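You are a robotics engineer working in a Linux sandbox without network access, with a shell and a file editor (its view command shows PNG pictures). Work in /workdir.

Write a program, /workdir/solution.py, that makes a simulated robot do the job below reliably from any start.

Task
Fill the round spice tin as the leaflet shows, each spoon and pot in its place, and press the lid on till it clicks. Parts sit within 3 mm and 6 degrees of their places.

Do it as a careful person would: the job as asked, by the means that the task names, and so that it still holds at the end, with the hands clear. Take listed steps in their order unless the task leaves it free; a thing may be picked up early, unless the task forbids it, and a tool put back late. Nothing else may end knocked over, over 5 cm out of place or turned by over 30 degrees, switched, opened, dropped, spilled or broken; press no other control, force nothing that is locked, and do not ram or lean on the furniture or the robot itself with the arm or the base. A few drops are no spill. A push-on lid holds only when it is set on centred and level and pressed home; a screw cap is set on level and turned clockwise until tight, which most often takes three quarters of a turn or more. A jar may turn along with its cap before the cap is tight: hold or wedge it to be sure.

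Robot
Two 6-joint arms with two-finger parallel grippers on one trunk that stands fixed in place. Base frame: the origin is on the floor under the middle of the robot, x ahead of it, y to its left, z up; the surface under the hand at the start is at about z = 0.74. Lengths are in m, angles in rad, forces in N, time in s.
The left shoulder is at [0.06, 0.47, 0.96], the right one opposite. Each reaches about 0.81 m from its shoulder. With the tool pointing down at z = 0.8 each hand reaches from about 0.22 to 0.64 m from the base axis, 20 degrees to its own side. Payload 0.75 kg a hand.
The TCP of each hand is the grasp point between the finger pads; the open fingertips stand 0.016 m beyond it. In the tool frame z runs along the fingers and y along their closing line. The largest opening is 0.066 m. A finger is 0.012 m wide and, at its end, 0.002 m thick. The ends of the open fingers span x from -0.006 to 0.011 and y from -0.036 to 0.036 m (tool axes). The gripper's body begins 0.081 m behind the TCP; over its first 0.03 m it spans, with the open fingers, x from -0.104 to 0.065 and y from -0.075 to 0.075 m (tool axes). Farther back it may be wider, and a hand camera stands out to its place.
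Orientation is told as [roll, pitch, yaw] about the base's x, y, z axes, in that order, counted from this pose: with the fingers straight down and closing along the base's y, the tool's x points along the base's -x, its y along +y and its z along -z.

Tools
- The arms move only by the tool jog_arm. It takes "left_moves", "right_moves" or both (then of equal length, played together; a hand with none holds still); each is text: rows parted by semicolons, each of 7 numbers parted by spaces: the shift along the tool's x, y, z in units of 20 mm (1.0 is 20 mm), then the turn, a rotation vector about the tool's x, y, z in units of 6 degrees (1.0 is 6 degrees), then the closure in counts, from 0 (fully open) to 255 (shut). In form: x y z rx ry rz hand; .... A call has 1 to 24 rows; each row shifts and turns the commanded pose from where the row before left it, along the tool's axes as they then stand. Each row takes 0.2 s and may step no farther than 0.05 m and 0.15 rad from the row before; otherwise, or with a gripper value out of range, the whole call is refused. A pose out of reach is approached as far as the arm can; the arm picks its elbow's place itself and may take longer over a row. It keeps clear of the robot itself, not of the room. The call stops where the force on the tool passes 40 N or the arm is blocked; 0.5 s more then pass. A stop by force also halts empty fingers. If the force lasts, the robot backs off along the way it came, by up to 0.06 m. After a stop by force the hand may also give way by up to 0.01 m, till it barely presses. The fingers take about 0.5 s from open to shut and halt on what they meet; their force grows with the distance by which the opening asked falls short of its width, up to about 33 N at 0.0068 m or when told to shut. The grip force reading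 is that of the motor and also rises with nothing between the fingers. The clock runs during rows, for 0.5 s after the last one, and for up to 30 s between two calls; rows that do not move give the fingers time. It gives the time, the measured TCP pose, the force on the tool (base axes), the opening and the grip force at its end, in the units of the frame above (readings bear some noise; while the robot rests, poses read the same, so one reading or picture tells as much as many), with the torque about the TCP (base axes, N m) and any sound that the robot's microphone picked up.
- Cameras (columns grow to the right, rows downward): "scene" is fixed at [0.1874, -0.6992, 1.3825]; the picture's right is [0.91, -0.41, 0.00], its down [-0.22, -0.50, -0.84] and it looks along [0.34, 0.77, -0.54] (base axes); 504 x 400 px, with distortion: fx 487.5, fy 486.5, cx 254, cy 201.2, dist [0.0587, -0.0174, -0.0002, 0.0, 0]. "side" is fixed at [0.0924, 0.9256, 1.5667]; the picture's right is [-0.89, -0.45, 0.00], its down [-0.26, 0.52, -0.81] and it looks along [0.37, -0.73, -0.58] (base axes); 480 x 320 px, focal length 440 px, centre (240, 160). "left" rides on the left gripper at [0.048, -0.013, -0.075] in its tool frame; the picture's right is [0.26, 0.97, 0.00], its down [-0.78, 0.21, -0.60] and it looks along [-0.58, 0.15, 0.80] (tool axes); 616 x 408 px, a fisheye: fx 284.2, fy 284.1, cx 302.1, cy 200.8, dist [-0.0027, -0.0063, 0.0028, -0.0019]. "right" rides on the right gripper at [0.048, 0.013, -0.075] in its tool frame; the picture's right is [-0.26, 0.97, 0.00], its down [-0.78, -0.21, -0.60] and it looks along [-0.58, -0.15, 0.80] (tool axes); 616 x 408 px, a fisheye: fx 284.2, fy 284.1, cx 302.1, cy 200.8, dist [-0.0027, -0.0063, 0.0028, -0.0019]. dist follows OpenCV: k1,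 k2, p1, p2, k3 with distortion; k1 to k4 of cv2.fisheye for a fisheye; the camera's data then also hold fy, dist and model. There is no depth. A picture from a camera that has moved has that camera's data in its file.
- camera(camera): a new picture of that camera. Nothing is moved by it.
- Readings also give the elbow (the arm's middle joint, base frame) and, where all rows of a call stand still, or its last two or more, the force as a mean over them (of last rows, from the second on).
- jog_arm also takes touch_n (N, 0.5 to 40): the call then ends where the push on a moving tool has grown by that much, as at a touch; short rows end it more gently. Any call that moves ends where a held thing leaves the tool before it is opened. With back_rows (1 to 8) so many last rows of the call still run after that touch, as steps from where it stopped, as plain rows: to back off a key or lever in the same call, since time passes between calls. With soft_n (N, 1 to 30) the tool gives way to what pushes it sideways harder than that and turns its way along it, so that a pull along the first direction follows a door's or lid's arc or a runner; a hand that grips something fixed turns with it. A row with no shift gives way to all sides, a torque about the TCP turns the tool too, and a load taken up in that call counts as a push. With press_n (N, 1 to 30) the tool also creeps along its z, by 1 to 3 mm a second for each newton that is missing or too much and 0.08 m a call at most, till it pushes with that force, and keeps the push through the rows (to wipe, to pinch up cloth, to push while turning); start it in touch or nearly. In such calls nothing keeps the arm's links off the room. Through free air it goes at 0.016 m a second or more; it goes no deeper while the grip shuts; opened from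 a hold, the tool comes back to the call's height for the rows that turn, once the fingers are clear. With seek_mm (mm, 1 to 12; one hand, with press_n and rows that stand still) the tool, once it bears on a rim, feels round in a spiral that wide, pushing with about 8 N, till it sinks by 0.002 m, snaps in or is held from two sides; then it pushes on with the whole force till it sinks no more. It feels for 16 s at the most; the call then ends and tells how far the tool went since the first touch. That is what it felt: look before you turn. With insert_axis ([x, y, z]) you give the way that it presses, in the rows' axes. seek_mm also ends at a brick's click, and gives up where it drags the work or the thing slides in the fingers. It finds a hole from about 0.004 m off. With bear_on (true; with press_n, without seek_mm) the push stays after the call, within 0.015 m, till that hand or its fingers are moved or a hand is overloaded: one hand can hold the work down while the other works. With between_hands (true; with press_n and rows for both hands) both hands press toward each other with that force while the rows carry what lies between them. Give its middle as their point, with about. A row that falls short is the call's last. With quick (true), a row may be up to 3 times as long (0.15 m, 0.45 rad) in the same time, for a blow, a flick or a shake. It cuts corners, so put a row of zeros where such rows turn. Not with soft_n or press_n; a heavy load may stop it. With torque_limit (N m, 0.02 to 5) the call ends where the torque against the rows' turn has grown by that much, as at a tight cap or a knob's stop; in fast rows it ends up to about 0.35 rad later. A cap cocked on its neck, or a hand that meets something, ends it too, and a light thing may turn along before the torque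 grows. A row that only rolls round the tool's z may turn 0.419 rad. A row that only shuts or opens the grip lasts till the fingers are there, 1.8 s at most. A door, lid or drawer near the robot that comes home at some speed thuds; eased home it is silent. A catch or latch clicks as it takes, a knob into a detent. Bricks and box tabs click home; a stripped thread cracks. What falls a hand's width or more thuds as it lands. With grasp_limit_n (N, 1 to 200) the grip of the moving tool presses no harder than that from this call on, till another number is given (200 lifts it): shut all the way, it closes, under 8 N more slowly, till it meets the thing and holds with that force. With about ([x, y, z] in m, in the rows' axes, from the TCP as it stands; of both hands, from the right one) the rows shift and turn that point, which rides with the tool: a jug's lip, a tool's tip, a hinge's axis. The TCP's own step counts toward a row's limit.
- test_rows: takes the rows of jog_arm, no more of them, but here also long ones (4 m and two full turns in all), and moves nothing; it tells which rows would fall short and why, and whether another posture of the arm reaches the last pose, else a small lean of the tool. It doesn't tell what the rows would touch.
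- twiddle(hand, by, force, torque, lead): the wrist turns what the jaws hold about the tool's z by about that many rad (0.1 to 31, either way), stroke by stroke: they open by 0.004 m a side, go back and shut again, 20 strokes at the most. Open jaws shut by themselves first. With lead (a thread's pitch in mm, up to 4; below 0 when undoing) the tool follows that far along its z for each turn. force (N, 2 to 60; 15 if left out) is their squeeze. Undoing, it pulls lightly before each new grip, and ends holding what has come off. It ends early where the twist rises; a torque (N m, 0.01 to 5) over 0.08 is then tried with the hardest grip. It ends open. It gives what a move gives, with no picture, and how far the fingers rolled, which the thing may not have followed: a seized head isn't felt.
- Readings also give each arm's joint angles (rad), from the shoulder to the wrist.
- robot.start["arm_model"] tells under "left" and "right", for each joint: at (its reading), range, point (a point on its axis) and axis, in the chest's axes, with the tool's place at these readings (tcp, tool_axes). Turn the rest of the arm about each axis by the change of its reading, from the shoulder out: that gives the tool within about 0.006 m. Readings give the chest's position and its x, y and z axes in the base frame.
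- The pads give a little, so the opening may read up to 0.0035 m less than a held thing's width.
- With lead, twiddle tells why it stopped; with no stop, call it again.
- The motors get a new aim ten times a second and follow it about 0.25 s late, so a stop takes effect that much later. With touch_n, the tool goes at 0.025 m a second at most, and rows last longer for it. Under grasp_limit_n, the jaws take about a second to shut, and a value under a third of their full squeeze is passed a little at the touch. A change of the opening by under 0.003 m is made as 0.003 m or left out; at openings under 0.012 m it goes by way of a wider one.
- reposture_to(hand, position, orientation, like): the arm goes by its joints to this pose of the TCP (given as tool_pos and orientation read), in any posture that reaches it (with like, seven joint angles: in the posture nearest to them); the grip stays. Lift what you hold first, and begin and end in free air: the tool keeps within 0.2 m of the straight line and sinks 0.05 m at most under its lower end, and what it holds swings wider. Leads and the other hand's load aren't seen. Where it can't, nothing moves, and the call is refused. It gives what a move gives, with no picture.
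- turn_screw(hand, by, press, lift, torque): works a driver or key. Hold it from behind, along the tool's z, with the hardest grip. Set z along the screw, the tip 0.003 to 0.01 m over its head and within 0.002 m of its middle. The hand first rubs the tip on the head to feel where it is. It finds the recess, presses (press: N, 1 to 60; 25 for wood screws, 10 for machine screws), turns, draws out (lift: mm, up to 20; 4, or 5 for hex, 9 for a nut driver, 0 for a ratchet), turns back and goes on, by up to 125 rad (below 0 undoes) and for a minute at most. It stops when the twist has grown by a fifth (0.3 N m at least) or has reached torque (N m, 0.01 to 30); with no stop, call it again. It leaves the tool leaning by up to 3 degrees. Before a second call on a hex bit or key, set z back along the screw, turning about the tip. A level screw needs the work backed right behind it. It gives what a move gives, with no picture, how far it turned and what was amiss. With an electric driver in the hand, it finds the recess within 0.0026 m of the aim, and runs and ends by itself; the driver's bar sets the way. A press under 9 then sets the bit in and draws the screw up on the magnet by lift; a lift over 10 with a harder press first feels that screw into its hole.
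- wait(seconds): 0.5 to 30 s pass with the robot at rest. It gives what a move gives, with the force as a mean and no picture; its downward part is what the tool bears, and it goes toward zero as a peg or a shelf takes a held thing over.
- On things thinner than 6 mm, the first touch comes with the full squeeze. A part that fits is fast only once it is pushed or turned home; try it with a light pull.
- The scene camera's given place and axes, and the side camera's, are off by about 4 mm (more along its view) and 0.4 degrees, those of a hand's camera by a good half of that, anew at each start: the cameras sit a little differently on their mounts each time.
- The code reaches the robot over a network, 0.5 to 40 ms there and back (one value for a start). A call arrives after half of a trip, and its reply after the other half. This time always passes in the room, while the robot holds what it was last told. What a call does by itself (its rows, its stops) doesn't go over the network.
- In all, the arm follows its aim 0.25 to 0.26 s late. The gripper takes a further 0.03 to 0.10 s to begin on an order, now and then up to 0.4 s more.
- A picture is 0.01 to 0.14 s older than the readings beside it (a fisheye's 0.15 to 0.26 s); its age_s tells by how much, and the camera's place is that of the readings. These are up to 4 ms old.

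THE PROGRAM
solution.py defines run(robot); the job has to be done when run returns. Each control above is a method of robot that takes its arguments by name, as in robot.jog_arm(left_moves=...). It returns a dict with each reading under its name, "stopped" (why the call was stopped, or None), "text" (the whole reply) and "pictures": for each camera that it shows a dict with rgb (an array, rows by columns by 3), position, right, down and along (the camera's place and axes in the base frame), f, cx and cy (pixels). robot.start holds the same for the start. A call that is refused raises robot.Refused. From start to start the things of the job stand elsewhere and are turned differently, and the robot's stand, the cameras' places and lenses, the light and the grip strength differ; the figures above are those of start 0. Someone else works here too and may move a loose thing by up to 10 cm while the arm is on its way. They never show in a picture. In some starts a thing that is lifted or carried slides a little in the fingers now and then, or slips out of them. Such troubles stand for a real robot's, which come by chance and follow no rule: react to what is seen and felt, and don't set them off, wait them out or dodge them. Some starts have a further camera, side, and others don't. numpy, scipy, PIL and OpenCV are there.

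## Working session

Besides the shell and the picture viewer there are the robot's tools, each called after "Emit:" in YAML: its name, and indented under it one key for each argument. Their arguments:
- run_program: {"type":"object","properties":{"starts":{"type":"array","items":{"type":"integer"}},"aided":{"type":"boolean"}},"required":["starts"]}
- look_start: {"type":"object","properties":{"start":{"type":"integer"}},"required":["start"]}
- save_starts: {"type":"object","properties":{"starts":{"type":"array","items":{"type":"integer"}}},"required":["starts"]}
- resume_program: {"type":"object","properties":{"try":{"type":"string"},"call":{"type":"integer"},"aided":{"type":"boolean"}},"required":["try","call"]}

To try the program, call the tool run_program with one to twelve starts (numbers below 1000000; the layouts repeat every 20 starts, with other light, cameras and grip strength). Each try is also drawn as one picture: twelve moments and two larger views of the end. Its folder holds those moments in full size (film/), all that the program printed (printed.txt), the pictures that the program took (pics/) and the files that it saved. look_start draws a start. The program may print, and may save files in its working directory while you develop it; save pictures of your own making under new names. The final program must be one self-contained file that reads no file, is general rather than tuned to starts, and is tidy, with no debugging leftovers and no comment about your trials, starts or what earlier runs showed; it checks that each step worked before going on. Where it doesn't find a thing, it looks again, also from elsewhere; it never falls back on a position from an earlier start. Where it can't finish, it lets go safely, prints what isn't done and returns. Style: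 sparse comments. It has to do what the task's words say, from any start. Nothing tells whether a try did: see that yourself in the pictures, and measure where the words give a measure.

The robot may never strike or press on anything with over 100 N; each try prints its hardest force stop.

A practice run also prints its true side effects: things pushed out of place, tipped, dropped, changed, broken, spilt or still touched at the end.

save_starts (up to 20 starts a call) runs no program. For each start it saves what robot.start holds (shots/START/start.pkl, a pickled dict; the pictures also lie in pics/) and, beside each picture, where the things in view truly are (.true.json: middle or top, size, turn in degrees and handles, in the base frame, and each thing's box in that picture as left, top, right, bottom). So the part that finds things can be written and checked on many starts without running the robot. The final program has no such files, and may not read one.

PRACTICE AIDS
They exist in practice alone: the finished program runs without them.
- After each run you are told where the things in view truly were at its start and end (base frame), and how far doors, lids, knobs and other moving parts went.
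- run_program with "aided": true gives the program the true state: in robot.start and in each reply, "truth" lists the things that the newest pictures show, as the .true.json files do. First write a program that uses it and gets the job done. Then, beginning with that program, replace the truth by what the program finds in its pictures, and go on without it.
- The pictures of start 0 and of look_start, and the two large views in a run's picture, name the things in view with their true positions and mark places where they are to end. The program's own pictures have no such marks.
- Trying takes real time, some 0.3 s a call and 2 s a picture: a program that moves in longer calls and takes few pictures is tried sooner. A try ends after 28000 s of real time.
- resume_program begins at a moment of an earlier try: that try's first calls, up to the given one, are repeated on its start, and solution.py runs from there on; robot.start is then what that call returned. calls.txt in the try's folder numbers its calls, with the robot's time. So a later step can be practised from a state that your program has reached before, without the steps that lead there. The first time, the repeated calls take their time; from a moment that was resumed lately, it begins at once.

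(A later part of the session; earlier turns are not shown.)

```bash
cd /workdir && ls && wc -l src/* && cat mk.sh ex8.py ed.py && cat src/dev_head.py src/a_geom.py src/b_arm.py
```

```text
D9.pkl
__pycache__
an10.py
an11.py
an12.py
an13.py
an14.py
an2.py
an20.py
an21.py
an22.py
an23.py
an24.py
an25.py
an26.py
an27.py
an28.py
an29.py
an3.py
an30.py
an31.py
an32.py
an33.py
an34.py
an35.py
an36.py
an37.py
an38.py
an39.py
an4.py
an40.py
an41.py
an42.py
an43.py
an44.py
an45.py
an46.py
an47.py
an48.py
an49.py
an5.py
an50.py
an51.py
an52.py
an53.py
an54.py
an55.py
an56.py
an57.py
an58.py
an59.py
an6.py
an60.py
an61.py
an62.py
an63.py
an64.py
an7.py
an8.py
an9.py
cal.pkl
cal.py
cal2.pkl
cal2.py
cal3.py
cl.py
e1.py
e2.py
e3.py
ed.py
ex1.py
ex2.py
ex3.py
ex4.py
ex5.py
ex6.py
ex7.py
ex8.py
ex9.py
ex_base.py
fing.py
fit1.pkl
fit1.py
geo.py
geom.py
geom2.py
geom3.py
geom4.py
geom5.py
judge.py
kin.py
lab.py
lv.py
mk.sh
pics
pv.py
reach.py
runs
shots
show.py
sl.py
slip.py
solution.py
src
src_bak1
src_bak2
src_bak3
src_bak4
start0
tm.py
truth.py
v
   87 src/a_geom.py
  252 src/b_arm.py
  229 src/c_view.py
  114 src/d_things.py
   11 src/dev_head.py
  262 src/e_things.py
  188 src/f_plan.py
  526 src/g_job.py
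 1669 total
cat src/dev_head.py src/[a-y]_*.py "$@" > solution.py && python3 -m pyflakes solution.py 2>/dev/null; python3 -m py_compile solution.py


def run(robot):
    robot=Spy(robot); j=Job(robot)
    try: j.work(); j.leave(); print('DONE' if j.snapped else 'not done', robot.n)
    except Trouble as e: print(e)
    finally: dump()
def sub(f,a,b):
    f='src/'+f; s=open(f).read(); assert s.count(a)==1,(s.count(a),a); open(f,'w').write(s.replace(a,b))
def between(f,a,b,new):
    f='src/'+f; s=open(f).read(); assert s.count(a)==1,(s.count(a),a); i=s.index(a); j=s.index(b,i+1) if b else len(s); open(f,'w').write(s[:i]+new+s[j:])
import pickle as _pickle, time as _time
LOG=[]
def note(tag,**kw): LOG.append(dict(tag=tag,**{k:(dict(v.__dict__,_view=1,soft=None,free=None) if type(v).__name__=="View" else v) for k,v in kw.items()}))
class Spy:
    def __init__(s,r): s.r=r; s.start=r.start; s.Refused=r.Refused; s.n=0; s.t=0; note('start',r=dict(r.start))
    def __getattr__(s,k):
        f=getattr(s.r,k)
        def g(**kw):
            r=f(**kw); s.n+=1; s.t=r.get('time',s.t); note('call',name=k,kw=kw,r=dict(r),n=s.n); return r
        return g
def dump(): _pickle.dump(LOG,open('log.pkl','wb'))
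import collections
import copy
import itertools

import cv2
import numpy as np
from scipy.optimize import linear_sum_assignment
from scipy.spatial.distance import cdist

TABLE = 0.74
UP = np.array([0.0, 0.0, 1.0])
DOWNWARD = np.diag([-1.0, 1.0, -1.0])
rad, deg, norm = np.radians, np.degrees, np.linalg.norm


class Trouble(Exception):
    """A step did not work out."""


# ---------------------------------------------------------------- geometry

def rot(v):
    return cv2.Rodrigues(np.array(v, float))[0]


def rotvec(R):
    return cv2.Rodrigues(np.ascontiguousarray(R))[0].ravel()


def unit(v):
    return v / (norm(v, axis=-1, keepdims=True) + 1e-12)


def wrap(a):
    return (a + np.pi) % (2 * np.pi) - np.pi


def heading(a):
    a = np.asarray(a, float)
    return np.stack([np.cos(a), np.sin(a), np.zeros_like(a)], -1)


def frame(p=(0, 0, 0), R=None):
    T = np.eye(4)
    T[:3, 3] = p
    if R is not None:
        T[:3, :3] = R
    return T


def upright(p, yaw=0.0):
    return frame(p, rot(yaw * UP))


def inv(T):
    return frame(-T[:3, :3].T @ T[:3, 3], T[:3, :3].T)


def apply(T, points):
    return np.asarray(points, float) @ T[:3, :3].T + T[:3, 3]


def shifted(T, d):
    return frame(T[:3, 3] + d, T[:3, :3])


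def nudged(T, x):
    """T shifted by x[:3] and turned about its own origin by x[3:], both in world axes."""
    return frame(T[:3, 3] + x[:3], rot(x[3:]) @ T[:3, :3])


def gap(A, B):
    """The nudge that takes A to B."""
    return np.r_[B[:3, 3] - A[:3, 3], rotvec(B[:3, :3] @ A[:3, :3].T)]


def yaw_of(T):
    return np.arctan2(T[1, 0], T[0, 0])


def lean_of(T):
    return np.arccos(np.clip(T[2, 2], -1, 1))


def hand_pose(p, azimuth, tilt=0.0):
    """Fingers closing level, pointing down and tilted outward toward the azimuth."""
    return frame(p, rot(azimuth * UP) @ rot([0, -tilt, 0]) @ DOWNWARD)


# ---------------------------------------------------------------- one arm

MAX_OPENING, TOE_IN, FINGERTIP = 0.066, rad(6.5), np.array([0.0047, 0, 0.0153])
# A running joint trails its aim by a droop plus or minus its friction, rad; the shoulder's grow with the arm's lever.
DROOP = np.array([0, -22, -5, 0, -1, 0]) * 1e-3
FRICTION = np.array([3, 18, 8, 3, 3.5, 4]) * 1e-3
# Spread of the reading errors: base shift and turn, joint offsets, sag, tool shift and turn.
ERROR_SPREAD = np.r_[[0.008] * 3, [0.012] * 3, [0.04] * 6, [0.01] * 3, [0.002] * 3, [0.005] * 3]


class Arm:
    """Poses are true ones (readings corrected by the error model) unless named 'read'."""

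    def __init__(self, robot, name):
        self.robot, self.name = robot, name
        start = robot.start
        model = start["arm_model"][name]
        points = np.array(model["point"])
        upper = points[3] - points[1]
        self.shoulder = points[1] + start["chest position"]
        self.upper, self.fore = norm(upper), norm(points[5] - points[3])
        self.wrist = norm(model["tcp"] - points[5])
        self.bend = np.arctan2(norm(upper[:2]), upper[2]) - model["at"][1]
        self.sign = np.sign(model["axis"][0][2])
        self.limits = np.delete(model["range"], 2, 0).T
        self.errors = np.zeros(len(ERROR_SPREAD))
        self.trims, self.way = np.zeros((2, 6)), np.ones(6)
        self.closure, self.sounds = 0, ""
        self.take(start)
        self.command = self.read
        self.given_mount = inv(self.read) @ camera_pose(start["pictures"][name])
        self.mount, self.white = self.given_mount, None

    def take(self, reply):
        self.reply = reply
        self.sounds += str(reply.get("heard", ""))
        roll, pitch, yaw = reply[self.name + "_orientation"]
        R = rot([0, 0, yaw]) @ rot([0, pitch, 0]) @ rot([roll, 0, 0]) @ DOWNWARD
        self.read = frame(reply[self.name + "_tool_pos"], R)
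        self.q = self.joints_of(self.read)
        self.opening = reply[self.name + "_opening"]

    def links(self, q):
        """Elbow, wrist centre and tool pose of the ideal arm."""
        s = self.sign
        out = heading(s * q[0])
        a, b = q[1] + self.bend, q[1] + q[2]
        elbow = self.shoulder + self.upper * (np.sin(a) * out + np.cos(a) * UP)
        wrist = elbow + self.fore * (np.sin(b) * out + np.cos(b) * UP)
        R = rot([0, 0, s * q[0]]) @ rot([0, b, 0]) @ rot([0, 0, s * q[3]]) @ rot([0, q[4], 0]) @ rot([0, 0, s * q[5]])
        return elbow, wrist, frame(wrist + self.wrist * R[:, 2], R)

    def joints_of(self, T):
        """Elbow-up joints of the ideal arm; past full stretch the elbow angle runs on below its range."""
        s = self.sign
        d = T[:3, 3] - self.wrist * T[:3, 2] - self.shoulder
        azimuth, reach = np.arctan2(d[1], d[0]), norm(d)
        c = (reach ** 2 - self.upper ** 2 - self.fore ** 2) / (2 * self.upper * self.fore)
        flex = np.arccos(np.clip(c, -1, 1))
        q1 = np.arctan2(norm(d[:2]), d[2]) - self.bend
        q1 -= np.arctan2(self.fore * np.sin(flex), self.upper + self.fore * np.cos(flex))
        M = (rot([0, 0, azimuth]) @ rot([0, q1 + flex + self.bend, 0])).T @ T[:3, :3]
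        return np.array([s * azimuth, q1, flex + self.bend - 10 * max(c - 1, 0), s * np.arctan2(M[1, 2], M[0, 2]),
                         np.arccos(np.clip(M[2, 2], -1, 1)), s * np.arctan2(M[2, 1], -M[2, 0])])

    def joint_errors(self, q, e):
        a, b = np.sin(q[1] + self.bend), np.sin(q[1] + q[2])
        c = np.sin(q[1] + q[2] + q[4])
        return e[6:12] + np.array([0, e[12] * (a + b - 1.5), e[13] * (b - 1), 0, e[14] * c, 0])

    @staticmethod
    def end_errors(e):
        return nudged(np.eye(4), e[:6]), nudged(np.eye(4), e[15:])

    def pose_at(self, q, errors=None):
        e = self.errors if errors is None else errors
        base, tool = self.end_errors(e)
        pivot = frame(self.shoulder)
        return pivot @ base @ inv(pivot) @ self.links(q + self.joint_errors(q, e))[2] @ tool

    def joints_for(self, T):
        base, tool = self.end_errors(self.errors)
        pivot = frame(self.shoulder)
        q = self.joints_of(pivot @ inv(base) @ inv(pivot) @ T @ inv(tool))
        return q - self.joint_errors(q - self.joint_errors(q, self.errors), self.errors)

    @property
    def pose(self):
        return self.pose_at(self.q)

    def slack(self, T):
        """How far (rad) the tightest joint stays from its end, from full stretch and from a straight wrist."""
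        q = self.joints_for(T)
        room = np.minimum(q - self.limits[0], self.limits[1] - q)
        return min(room[1] - 0.012, (q[2] - self.bend - 0.36) / 4, (q[4] - 0.12) / 2, 2.2 - abs(q[3]), room[[0, 2, 4, 5]].min() - 0.1)

    def send(self, aims, **options):
        """Plays the joint aims, a row each."""
        rows = []
        for q in aims:
            q = np.clip(q, self.limits[0] + 0.003, self.limits[1] - 0.003)
            q[2] = max(q[2], self.bend + 0.05)
            step = gap(self.command, self.links(q)[2])
            parts = int(max(norm(step[:3]) / 0.048, norm(step[3:]) / 0.145)) + 1
            for _ in range(parts):
                back = self.command[:3, :3].T
                values = np.r_[back @ step[:3] / 0.02, back @ step[3:] / rad(6)] / parts
                rows.append(" ".join("%.5f" % v for v in values) + " %d" % self.closure)
                self.command = nudged(self.command, step / parts)
        for i in range(0, len(rows), 24):
            self.take(self.robot.jog_arm(**{self.name + "_moves": ";".join(rows[i:i + 24])}, **options))
            if self.reply["stopped"] or "out of reach" in self.reply["text"]:
                self.command = self.read
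                raise Trouble("the %s arm was stopped: %s" % (self.name, self.reply["stopped"] or "out of reach"))

    def lead(self, q):
        lever = np.sin(q[1] + self.bend) + np.sin(q[1] + q[2]) + 0.4 * np.sin(q[1] + q[2] + q[4])
        return (DROOP + self.way * FRICTION) * [1, 0.2 + 0.55 * lever, 1, 1, 1, 1] + np.where(self.way > 0, *self.trims)

    def run_joints(self, path, learn=True, **options):
        """Follows the path, leading each joint by its friction; joints that need not move keep their aim."""
        aim, before, aims = self.joints_of(self.command), self.q, []
        moved = np.zeros(6, bool)
        for after in path:
            moving = np.abs(after - before) > 3e-4
            self.way = np.where(moving, np.sign(after - before), self.way)
            if not aims and len(path) > 2:
                aims.append(np.where(moving, before + self.lead(before), aim))
            aim, before = np.where(moving, after + self.lead(after), aim), np.where(moving, after, before)
            aims.append(aim)
            moved |= moving
        self.send(aims + [aim], **options)
        if learn:
            lesson = 0.5 * moved * np.clip(path[-1] - self.q, -0.012, 0.012)
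            self.trims = np.clip(self.trims + lesson * [self.way > 0, self.way < 0], -0.012, 0.012)

    def move(self, *poses, speed=0.15, learn=True):
        """Straight lines through the poses."""
        path, here = [], self.pose
        for T in poses:
            if self.slack(T) < -0.03:
                raise Trouble("a pose is out of the %s arm's reach" % self.name)
            step = gap(here, T)
            turn = np.abs(self.joints_for(T) - self.joints_for(here)).max()
            n = int(max(norm(step[:3]) / (0.2 * speed), norm(step[3:]) / (0.8 * speed), turn / 0.12)) + 1
            path += [self.joints_for(nudged(here, step * s)) for s in easing(n + (n > 2))]
            here = T
        self.run_joints(np.array(path), learn)

    def swing(self, *poses):
        """By the joints through the poses, for the way through free air; the shoulder makes up for any sag on the way."""
        corners = np.array([self.q] + [self.joints_for(T) for T in poses])
        rows = np.cumsum(np.r_[0, (np.abs(np.diff(corners, axis=0)) / [0.05, 0.035, 0.07, 0.12, 0.12, 0.12]).max(1) + 0.5])
        steps = rows[-1] * easing(int(rows[-1]) + 2)
        path = np.array([np.interp(steps, rows, joint) for joint in corners.T]).T
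        for q, height in zip(path, np.interp(steps, rows, [self.pose_at(q)[2, 3] for q in corners])):
            p = self.pose_at(q)[:3, 3]
            q[1] -= max(height - p[2], 0) / norm(p[:2] - self.shoulder[:2])
        self.run_joints(path)

    def slopes(self, q, at):
        """How a frame that rides with the tool moves with each joint."""
        here = self.pose_at(q) @ at
        return np.array([gap(here, self.pose_at(q + d) @ at) for d in np.eye(6) * 1e-4]).T * 1e4

    def settle(self, T, point, within, height, turn):
        """Brings a point that rides with the tool to where it lies at pose T, with as few joints as will do."""
        at = frame(point)
        for ease in 1.13 ** np.arange(-2, 10).clip(0):
            scale = ease * np.array([within, within, height, turn, turn, turn])
            miss = gap(self.pose @ at, T @ at) / scale
            if max(norm(miss[:2]), abs(miss[2]), norm(miss[3:])) < 1:
                return
            J = self.slopes(self.q, at) / scale[:, None]
            for free in ([3], [4], [3, 4], [3, 4, 5], [0, 3, 4, 5], [1, 3, 4, 5], [2, 3, 4, 5], [0, 2, 3, 4, 5], list(range(6))):
                step = np.zeros(6)
                step[free] = np.linalg.lstsq(J[:, free], miss, rcond=None)[0]
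                left = J @ step - miss
                if max(norm(left[:2]) / 0.6, abs(left[2]) / 0.85, norm(left[3:]) / 0.85) < 1:
                    break
            self.run_joints([self.q + step])
        raise Trouble("the %s arm did not come to its place" % self.name)

    def slide(self, rise, point, speed=0.04, learn=True):
        """Takes the point straight up or down. Base and elbow stay stuck in their friction, which keeps the line true."""
        at, free, scale = frame(point), [1, 3, 4, 5], np.array([1, 1, 1, 60, 60, 60])
        path, start = [self.q], self.pose @ at
        for share in easing(int(abs(rise) / (0.2 * speed)) + 3):
            q = path[-1].copy()
            miss = gap(self.pose_at(q) @ at, shifted(start, share * rise * UP)) / scale
            q[free] += np.linalg.lstsq(self.slopes(q, at)[:, free] / scale[:, None], miss, rcond=None)[0]
            path.append(q)
        self.run_joints(np.array(path[1:]), learn)

    def grip(self, opening, rows=2, **options):
        self.closure = closure_for(opening)
        self.send([self.joints_of(self.command)] * rows, **options)
        return self.opening

    def press(self, until, most=34):
        """Pushes straight down, step by step, till that holds or the force is reached."""
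        for _ in range(25):
            if until() or self.reply[self.name + "_force"][2] > most:
                break
            self.send([self.joints_of(shifted(self.command, -0.003 * UP))] * 2)

    def anchor(self, T):
        """A move through free air that also tells where the commanded pose stands."""
        R = T[:3, :3] @ DOWNWARD
        angles = [np.arctan2(R[2, 1], R[2, 2]), -np.arcsin(R[2, 0]), np.arctan2(R[1, 0], R[0, 0])]
        like = np.insert(self.joints_of(T), 2, 0)
        self.take(self.robot.reposture_to(hand=self.name, position=T[:3, 3].tolist(),
                                          orientation=[float(a) for a in angles], like=like.tolist()))
        self.command = T

    def raised(self, T, z):
        """T lifted to this height at least, and drawn in so that the arm stretches no further."""
        elbow = min(self.joints_for(T)[2], self.bend + 0.7) - 0.001
        T, inward = shifted(T, max(z - T[2, 3], 0) * UP), -heading(self.bearing(T[:3, 3]))
        ways = (shifted(T, d * inward) for d in np.arange(0, 0.1, 0.002))
        return next((U for U in ways if self.slack(U) > 0 and self.joints_for(U)[2] > elbow), T)

    def viewpoint(self, point, azimuth, tilt, distance, bearing=rad(18)):
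        """The pose that shows the point at this distance, the bearing ahead of the fingers' line."""
        T = hand_pose(np.zeros(3), azimuth, tilt)
        sight = self.mount[:3, 3] * [1, 0, 1] + distance * np.array([-np.sin(bearing), 0, np.cos(bearing)])
        return shifted(T, point - apply(T, sight))

    def bearing(self, point):
        return np.arctan2(point[1] - self.shoulder[1], point[0] - self.shoulder[0])

    def look(self):
        self.take(self.robot.wait(seconds=0.5))
        picture = self.robot.camera(camera=self.name)["pictures"][self.name]
        q = self.joints_of(camera_pose(picture) @ inv(self.given_mount))
        return View(picture, self.pose_at(q), self.mount, self.opening, q, self.white)


def closure_for(opening):
    return int(round(255 * np.clip(1 - opening / MAX_OPENING, 0, 1)))


def easing(n):
    s = np.arange(1, n + 1) / n
    return 0.5 * s + 0.5 * np.sin(s * np.pi / 2)


def camera_pose(picture):
    u, _, v = np.linalg.svd(np.array([picture["right"], picture["down"], picture["along"]], float).T)
    return frame(picture["position"], u @ v)
```

```bash
cd /workdir && cat src/c_view.py src/d_things.py
```

```text
# ---------------------------------------------------------------- pictures

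# A finger's outline as the camera sees it, from its inner face: outer edge, the two tip corners, inner edge.
FINGER_OUTLINE = np.array([[12.8, 11.4, -4.7], [9.7, 0.25, 15.3], [-0.4, 0.05, 15.3], [-9.3, 2.5, -9.7]]) * 1e-3
FINGER_ROOT = np.array([[22, 3, -30], [22, 27, -22], [-30, 6, -68], [22, 40, -68], [22, 3, -68]]) * 1e-3


class View:
    """A fisheye picture of a hand camera with the true pose that it was taken from."""

    def __init__(self, picture, tool, mount, opening, q, white):
        self.rgb = picture["rgb"]
        self.soft = cv2.GaussianBlur(self.rgb.astype(np.float32), (0, 0), 0.7)
        self.focal = np.array([picture["f"], picture["fy"]])
        self.centre = np.array([picture["cx"], picture["cy"]])
        self.dist = np.r_[np.array(picture["dist"])[::-1], 1.0]
        self.tool, self.mount, self.opening, self.q = tool, mount, opening, q
        self.screens, self.white = [], white
        self.free = np.zeros(self.rgb.shape[:2], np.uint8)
        self.free[4:-4, 4:-4] = 1
        self.free &= cv2.circle(np.zeros_like(self.free), tuple(int(c) for c in self.centre), 300, 1, -1)
        self.free = np.dstack([self.free] + [self.beside_finger(side) for side in (1, -1)])

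    def beside_finger(self, side):
        corners = (np.vstack([FINGER_OUTLINE, FINGER_ROOT]) + [0, self.opening / 2, 0]) * [1, side, 1]
        cloud = np.linspace(corners[:, None], corners[None], 6).reshape(-1, 3)
        hull = cv2.convexHull(self.project(apply(self.tool, cloud)).round().astype(np.int32))
        return cv2.polylines(cv2.fillConvexPoly(np.ones(self.rgb.shape[:2], np.uint8), hull, 0), [hull], True, 0, 7)

    @property
    def pose(self):
        return self.tool @ self.mount

    @property
    def eye(self):
        return self.pose[:3, 3]

    def project(self, points):
        c = apply(inv(self.pose), points)
        r = np.hypot(c[..., 0], c[..., 1]) + 1e-12
        angle = np.minimum(np.arctan2(r, c[..., 2]), 1.4)
        return self.centre + self.focal * c[..., :2] * (angle * np.polyval(self.dist, angle ** 2) / r)[..., None]

    def rays(self, pixels):
        xy = (np.asarray(pixels, float) - self.centre) / self.focal
        r = angle = norm(xy, axis=-1, keepdims=True)
        for _ in range(4):
            angle = r / np.polyval(self.dist, angle ** 2)
        return np.concatenate([unit(xy) * np.sin(angle), np.cos(angle)], -1) @ self.pose[:3, :3].T

    def on_plane(self, pixels, z):
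        d = self.rays(pixels)
        return self.eye + d * ((z - self.eye[2]) / d[..., 2:])

    def sample(self, pixels, image=None, how=cv2.INTER_LINEAR):
        image = self.soft if image is None else image
        flat = pixels.reshape(-1, pixels.shape[-2], 2).astype(np.float32)
        return cv2.remap(image, flat, None, how).reshape(pixels.shape[:-1] + image.shape[2:])

    def sees(self, points):
        """Which points are in the picture and not behind a finger or a screen (an upright cylinder)."""
        free = self.sample(self.project(points), self.free, cv2.INTER_NEAREST) > 0
        across, seen = (points - self.tool[:3, 3]) @ self.tool[:3, 1], free[..., 0]
        for layer, side in ((1, 1), (2, -1)):
            seen = seen & (free[..., layer] | (np.maximum(side * across, side * self.mount[1, 3]) < self.opening / 2 + 0.002))
        d = self.eye - points
        for foot, radius, height in self.screens:
            share = ((foot[:2] - points[..., :2]) * d[..., :2]).sum(-1) / ((d[..., :2] ** 2).sum(-1) + 1e-12)
            low, high = ((foot[2] + z - points[..., 2]) / np.maximum(d[..., 2], 1e-6) for z in (0, height))
            nearest = points + d * np.clip(share, low.clip(0, 1), high.clip(0, 1))[..., None]
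            seen &= (high < 0.03) | (norm(nearest[..., :2] - foot[:2], axis=-1) > radius)
        return seen

    def plan(self, T, half, step):
        """The picture laid onto the xy plane of frame T: colours and the mask of what is seen."""
        points = grid(T, half, step)
        return self.sample(self.project(points)), self.sees(points)

    def trace(self, points, along, response, reach):
        """Seeks each model point's edge across its line: the normals, offsets (px) and strengths."""
        at = self.project(points)
        tangent = unit(self.project(points + 1e-4 * along) - at)
        normal = np.c_[-tangent[:, 1], tangent[:, 0]]
        steps = np.arange(-2 * int(reach + 2), 2 * int(reach + 2) + 1) / 2
        score = response(self.sample(at[:, None] + steps[:, None] * normal[:, None]))
        steps = steps[4:-4]
        best = (score * (1 - 0.3 * (steps / reach) ** 2)).argmax(1).clip(1, len(steps) - 2)
        a, b, c = (score[np.arange(len(at)), best + i] for i in (-1, 0, 1))
        offset = steps[best] + 0.25 * np.clip((c - a) / np.maximum(2 * b - a - c, 1e-6), -1, 1)
        return normal, offset, b * (b >= np.maximum(a, c))


def grid(T, half, step):
    s = step * np.arange(-round(half / step), round(half / step) + 1)
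    return apply(T, np.stack(np.meshgrid(s, s, [0.0], indexing="ij"), -1)[:, :, 0])


# Responses to colour profiles across an edge, sampled each half pixel; over 1 counts as an edge.
def shade(rgb):
    return np.log(rgb.mean(-1) + 12)


def brass(rgb):
    return (rgb[..., :2].min(-1) - rgb[..., 2]) / (rgb[..., :2].mean(-1) + 15)


def rise(p):
    return p[:, 6:-2] - p[:, 2:-6]


def brighter(profile):
    return rise(shade(profile)) / 0.15


def ridge(profile):
    p = shade(profile)
    return (p[:, 4:-4] - (p[:, 8:] + p[:, :-8]) / 2) / 0.035


def any_edge(profile):
    return norm(rise(np.log(profile + 12)), axis=-1) / 0.11


def leaves_brass(profile):
    tint = brass(profile)
    fades = np.clip((tint[:, :-8] - tint[:, 8:] - 0.04) / 0.06, 0, 1)
    return fades * norm(rise(profile), axis=-1) / (profile.mean((1, 2))[:, None] + 12) / 0.1


def dark_line(profile):
    return -ridge(profile)


def segment(a, b, n):
    a, b = np.array(a, float), np.array(b, float)
    return a + (b - a) * (np.arange(n)[:, None] + 0.5) / n, np.tile(unit(b - a), (n, 1))


def circle(centre, radius, n=48):
    """Points and tangents; seen from above, profiles cross it outward."""
    a = np.arange(n) * 2 * np.pi / n
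    return centre + np.reshape(radius, (-1, 1)) * heading(a), heading(a + np.pi / 2)


def arc(eye, radius, z, near, n=48):
    """The part of a circle about z that lies on the eye's side of the cylinder, or the other part."""
    points, along = circle(z * UP, radius, n)
    keep = (points[:, :2] @ eye[:2] > radius ** 2) == near
    return points[keep], along[keep]


def flanks(eye, radius, z):
    """The two side edges of a body that is round about z."""
    radius, z = (np.tile(v, 2) for v in np.broadcast_arrays(radius, z))
    side = np.repeat([1, -1], len(z) // 2)
    angle = np.arctan2(eye[1], eye[0]) + side * np.arccos(np.clip(radius / norm(eye[:2]), 0, 1))
    return radius[:, None] * heading(angle) + z[:, None] * UP, side[:, None] * UP


def shell(eye, centre, axes, n=40):
    """The outline of the +y half of an ellipsoid."""
    e = (eye - centre) / axes
    u = unit(np.cross(UP, e))
    v = np.cross(unit(e), u)
    a = np.arange(n)[:, None] * 2 * np.pi / n
    back = e / (e @ e) + np.sqrt(max(1 - 1 / (e @ e), 0)) * (u * np.cos(a) + v * np.sin(a))
    rim = np.c_[np.cos(a), 0 * a, np.sign(-e[1]) * np.sin(a)]
    keep = np.r_[back[:, 1] > 0, (rim @ e > 1) == (e[1] > 0)]
    along = np.vstack([v * np.cos(a) - u * np.sin(a), np.roll(rim, -1, 0) - np.roll(rim, 1, 0)])
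    return centre + axes * np.vstack([back, rim])[keep], unit(axes * along[keep])


class Fit:
    """Pulls a thing's outline onto the edges in the views.

    outline(eye) gives (points, tangents, response) lists in the thing's own frame. spread tells how far the pose
    may shift along the axes and turn about them at the pivot. share is the part of the visible outline that was met.
    """

    def __init__(self, views, outline, pose, spread, reaches=(8, 5, 3, 2), pivot=(0, 0, 0), axes=np.eye(3), masked=True):
        self.pose, self.pivot, self.masked = pose, frame(pivot), masked
        both = np.kron(np.eye(2), axes)
        prior = both @ np.diag(1 / np.square(spread)) @ both.T
        for reach in reaches:
            rows = np.vstack([self.measure(view, *part, reach)
                              for view in views for part in outline(apply(inv(self.pose), view.eye))])
            J, offset, strong = rows[:, :6], rows[:, 6], rows[:, 7] > 1
            step, so_far = np.zeros(6), gap(pose @ self.pivot, self.pose @ self.pivot)
            for scale in np.geomspace(reach, max(reach / 4, 0.6), 6):
                w = strong / (1 + ((offset - J @ step) / scale) ** 2) ** 2
                self.weight = J.T @ (w[:, None] * J)
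                step = np.linalg.solve(self.weight + prior, J.T @ (w * offset) - prior @ so_far)
            self.pose = nudged(self.pose @ self.pivot, step) @ inv(self.pivot)
            self.count = int((strong & (np.abs(offset - J @ step) < 0.9)).sum())
            self.seen, self.share = len(rows), self.count / max(len(rows), 1)
            self.merit = ((strong * np.exp(-2 * (offset - J @ step) ** 2)).sum() - 0.3 * so_far @ prior @ so_far) / max(len(rows), 1)

    def measure(self, view, points, along, response, reach):
        points, along = apply(self.pose, points), along @ self.pose[:3, :3].T
        if self.masked and len(points):
            seen = view.sees(points)
            points, along = points[seen], along[seen]
        if not len(points):
            return np.zeros((0, 8))
        normal, offset, strength = view.trace(points, along, response, reach)
        slope = ((view.project(points[:, None] + 1e-5 * np.eye(3)) - view.project(points)[:, None]) * normal[:, None]).sum(-1) * 1e5
        return np.c_[slope, np.cross(points - (self.pose @ self.pivot)[:3, 3], slope), offset, strength]


def roundness(rgb, seen, radius, width=1.0):
    """For each spot of a plan, how well the edges around it follow a circle of this radius (px): 1 at most."""
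    colour = cv2.GaussianBlur(np.log(rgb + 12), (0, 0), 0.6)
    slope = np.gradient(colour, axis=0) + 1j * np.gradient(colour, axis=1)
    field = (slope ** 2).mean(-1) / ((np.abs(slope) ** 2).mean(-1) + 0.015 ** 2) * seen
    s = np.arange(-int(radius + 2 * width), int(radius + 2 * width) + 1)
    spot = s[:, None] + 1j * s
    band = np.exp(-0.5 * ((np.abs(spot) - radius) / width) ** 2)
    mask = band / band.sum() * np.exp(2j * np.angle(spot))
    total = lambda image, kernel: cv2.filter2D(image.astype(np.float32), -1, kernel, borderType=cv2.BORDER_CONSTANT)
    return (total(field.real, mask.real) + total(field.imag, mask.imag)) / np.maximum(total(seen, band / band.sum()), 0.7)


def peaks(score, apart, count):
    """Indices of the highest maxima of a map."""
    top = score >= cv2.dilate(score, np.ones((2 * apart + 1,) * 2, np.uint8))
    spots = np.argwhere(top & (score > 0))
    return [tuple(s) for s in spots[np.argsort(-score[tuple(spots.T)])][:count]]


# ---------------------------------------------------------------- the tin (frame on the table under its middle)

TIN_RADIUS, TIN_HEIGHT, FLOOR = 0.1, 0.041, 0.003
RING_PITCH, RING_RADIUS, RING_HEIGHT = 0.0646, 0.0276, 0.0146
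RINGS = np.vstack([np.zeros(3), RING_PITCH * heading(rad(60) * np.arange(6))])
CAP_RADIUS, WINDOW_RADIUS, CAP_HEIGHT, KNOB_HEIGHT = 0.0253, 0.022, 0.0538, 0.064
SOCKETS, SOCKET_HEIGHT = 0.0783 * heading(rad([-90, -30])), 0.022


def over_wall(points, eye):
    """Which points in the tin are seen over its wall."""
    crossing = points + (eye - points) * ((TIN_HEIGHT - points[:, 2:]) / (eye[2] - points[:, 2:]))
    return norm(crossing[:, :2], axis=1) < TIN_RADIUS - 0.003


def tin_outline(eye, filled=()):
    points, along = (np.vstack(part) for part in zip(*(circle(ring + RING_HEIGHT * UP, RING_RADIUS, 36) for ring in RINGS)))
    seen = over_wall(points, eye) & ~np.isin(np.arange(len(points)) // 36, filled)
    rim = circle(TIN_HEIGHT * UP, TIN_RADIUS, 120)[0]
    near = rim[:, :2] @ eye[:2] > TIN_RADIUS ** 2
    return [(points[seen], along[seen], ridge), (*circle(TIN_HEIGHT * UP, TIN_RADIUS - 0.0015 * near, 120), any_edge)]


def socket_outline(eye):
    edges = []
    for socket in SOCKETS:
        for (points, along), response in ((arc(eye - socket, 0.0076, 0.021, False, 32), leaves_brass), (circle(0.0205 * UP, 0.0044, 16), brighter)):
            seen = over_wall(points + socket, eye)
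            edges.append((points[seen] + socket, along[seen], response))
    return edges


def socket_tints(view, tin):
    """How much brass shows in each of the six gaps between the rings, from the first socket's on."""
    patch = np.vstack([circle(np.zeros(3), r, 12)[0] for r in (0.003, 0.006)])
    tints = np.full(6, np.nan)
    for k in range(6):
        points = apply(upright(np.zeros(3), rad(60) * k), SOCKETS[0] + SOCKET_HEIGHT * UP + patch)
        if over_wall(points, apply(inv(tin), view.eye)).all() and view.sees(apply(tin, points)).all():
            tints[k] = brass(view.sample(view.project(apply(tin, points)))).mean()
    return tints


def floor_colour(view, tin):
    points = apply(tin, np.vstack([circle(ring + FLOOR * UP, 0.015, 12)[0] for ring in RINGS]))
    return np.median(view.sample(view.project(points))[view.sees(points)], 0)


def sixth_turn(T, k):
    return T @ upright(np.zeros(3), rad(60) * k)


def turned_like(T, other):
    return sixth_turn(T, round(wrap(yaw_of(other) - yaw_of(T)) / rad(60)))


def tin_spots(view, middle, half, yaw=0.0, filled=()):
    """Likely poses of the tin within a twelfth of a turn of this yaw; the filled rings show as pots' caps."""
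    step, level = 0.0015, frame(np.r_[middle[:2], TABLE])
    rings, caps = (roundness(*view.plan(shifted(level, z * UP), half, step), radius / step, 1.5)
                   for z, radius in ((RING_HEIGHT, RING_RADIUS), (FLOOR + CAP_HEIGHT, CAP_RADIUS)))
    yaws = yaw + rad(np.arange(-30, 30, 3))
    scores = [sum(np.roll(caps if k in filled else rings, (-ring[:2] / step).round().astype(int), (0, 1))
                  for k, ring in enumerate(apply(upright(np.zeros(3), yaw), RINGS))) for yaw in yaws]
    best, turn, points = np.max(scores, 0), yaws[np.argmax(scores, 0)], grid(level, half, step)
    return [upright(points[s], turn[s]) for s in peaks(best, 10, 4)]


def find_tin(view, middle, half=0.3):
    """The empty tin, as it lies from this view."""
    fits = [Fit([view], tin_outline, T, [0.02] * 3 + [0.1] * 3, (8, 6, 4, 3, 2, 2)) for T in tin_spots(view, middle, half)]
    return max((f for f in fits if f.share > 0.55 and f.count > 130), key=lambda f: f.share, default=None)


# ---------------------------------------------------------------- calibration

def fit_mount(views):
    """The camera's place on the hand, from the open fingers, which stay dark while the background changes."""
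    view = copy.copy(views[0])
    view.tool, view.soft = np.eye(4), np.max([v.soft for v in views], 0)
    outline = []
    for side in (1, -1):
        corners = (FINGER_OUTLINE + [0, view.opening / 2, 0]) * [1, side, 1]
        for a, b in zip(corners, corners[1:]):
            points, along = segment(a + 0.12 * (b - a), b + 0.12 * (a - b), 12)
            outline.append((points, side * along, brighter))
    fit = Fit([view], lambda eye: outline, np.eye(4), [0.003] * 3 + [0.004] * 3, (20, 14, 8, 4, 2), masked=False)
    if fit.share < 0.6:
        raise Trouble("the fingers were not seen")
    return inv(fit.pose) @ view.mount


def fit_errors(arms, sights, tin):
    """The arms' reading errors and the tin's pose from sights: (arm, view, the tin's fit)."""
    n = len(ERROR_SPREAD)
    noise = np.array([np.hypot([0.0005] * 3 + [0.002] * 3, np.diag(np.linalg.inv(fit.weight)) ** 0.5) for _, _, fit in sights])

    def misses(x):
        goal = nudged(tin, np.r_[x[-3:-1], 0, 0, 0, x[-1]])
        errors = {arm: x[n * i:n * i + n] for i, arm in enumerate(arms)}
        return np.array([gap(goal, arm.pose_at(view.q, errors[arm]) @ inv(view.tool) @ fit.pose) for arm, view, fit in sights]) / noise

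    spread = np.r_[np.tile(ERROR_SPREAD, len(arms)), 0.1, 0.1, 0.5]
    x = np.r_[np.concatenate([arm.errors for arm in arms]), 0, 0, 0]
    J = np.array([(misses(x + d) - misses(x)).ravel() for d in np.diag(spread) * 1e-3]).T * 1e3
    for scale in (100, 10, 3, 2, 2):
        r = misses(x).ravel()
        w = 1 / (1 + (r / scale) ** 2)
        x = x - spread * np.linalg.solve(J.T @ (w[:, None] * J) + np.eye(len(x)), J.T @ (w * r) + x / spread)
    for i, arm in enumerate(arms):
        arm.errors = x[n * i:n * i + n]
    return nudged(tin, np.r_[x[-3:-1], 0, 0, 0, x[-1]]), misses(x)
```

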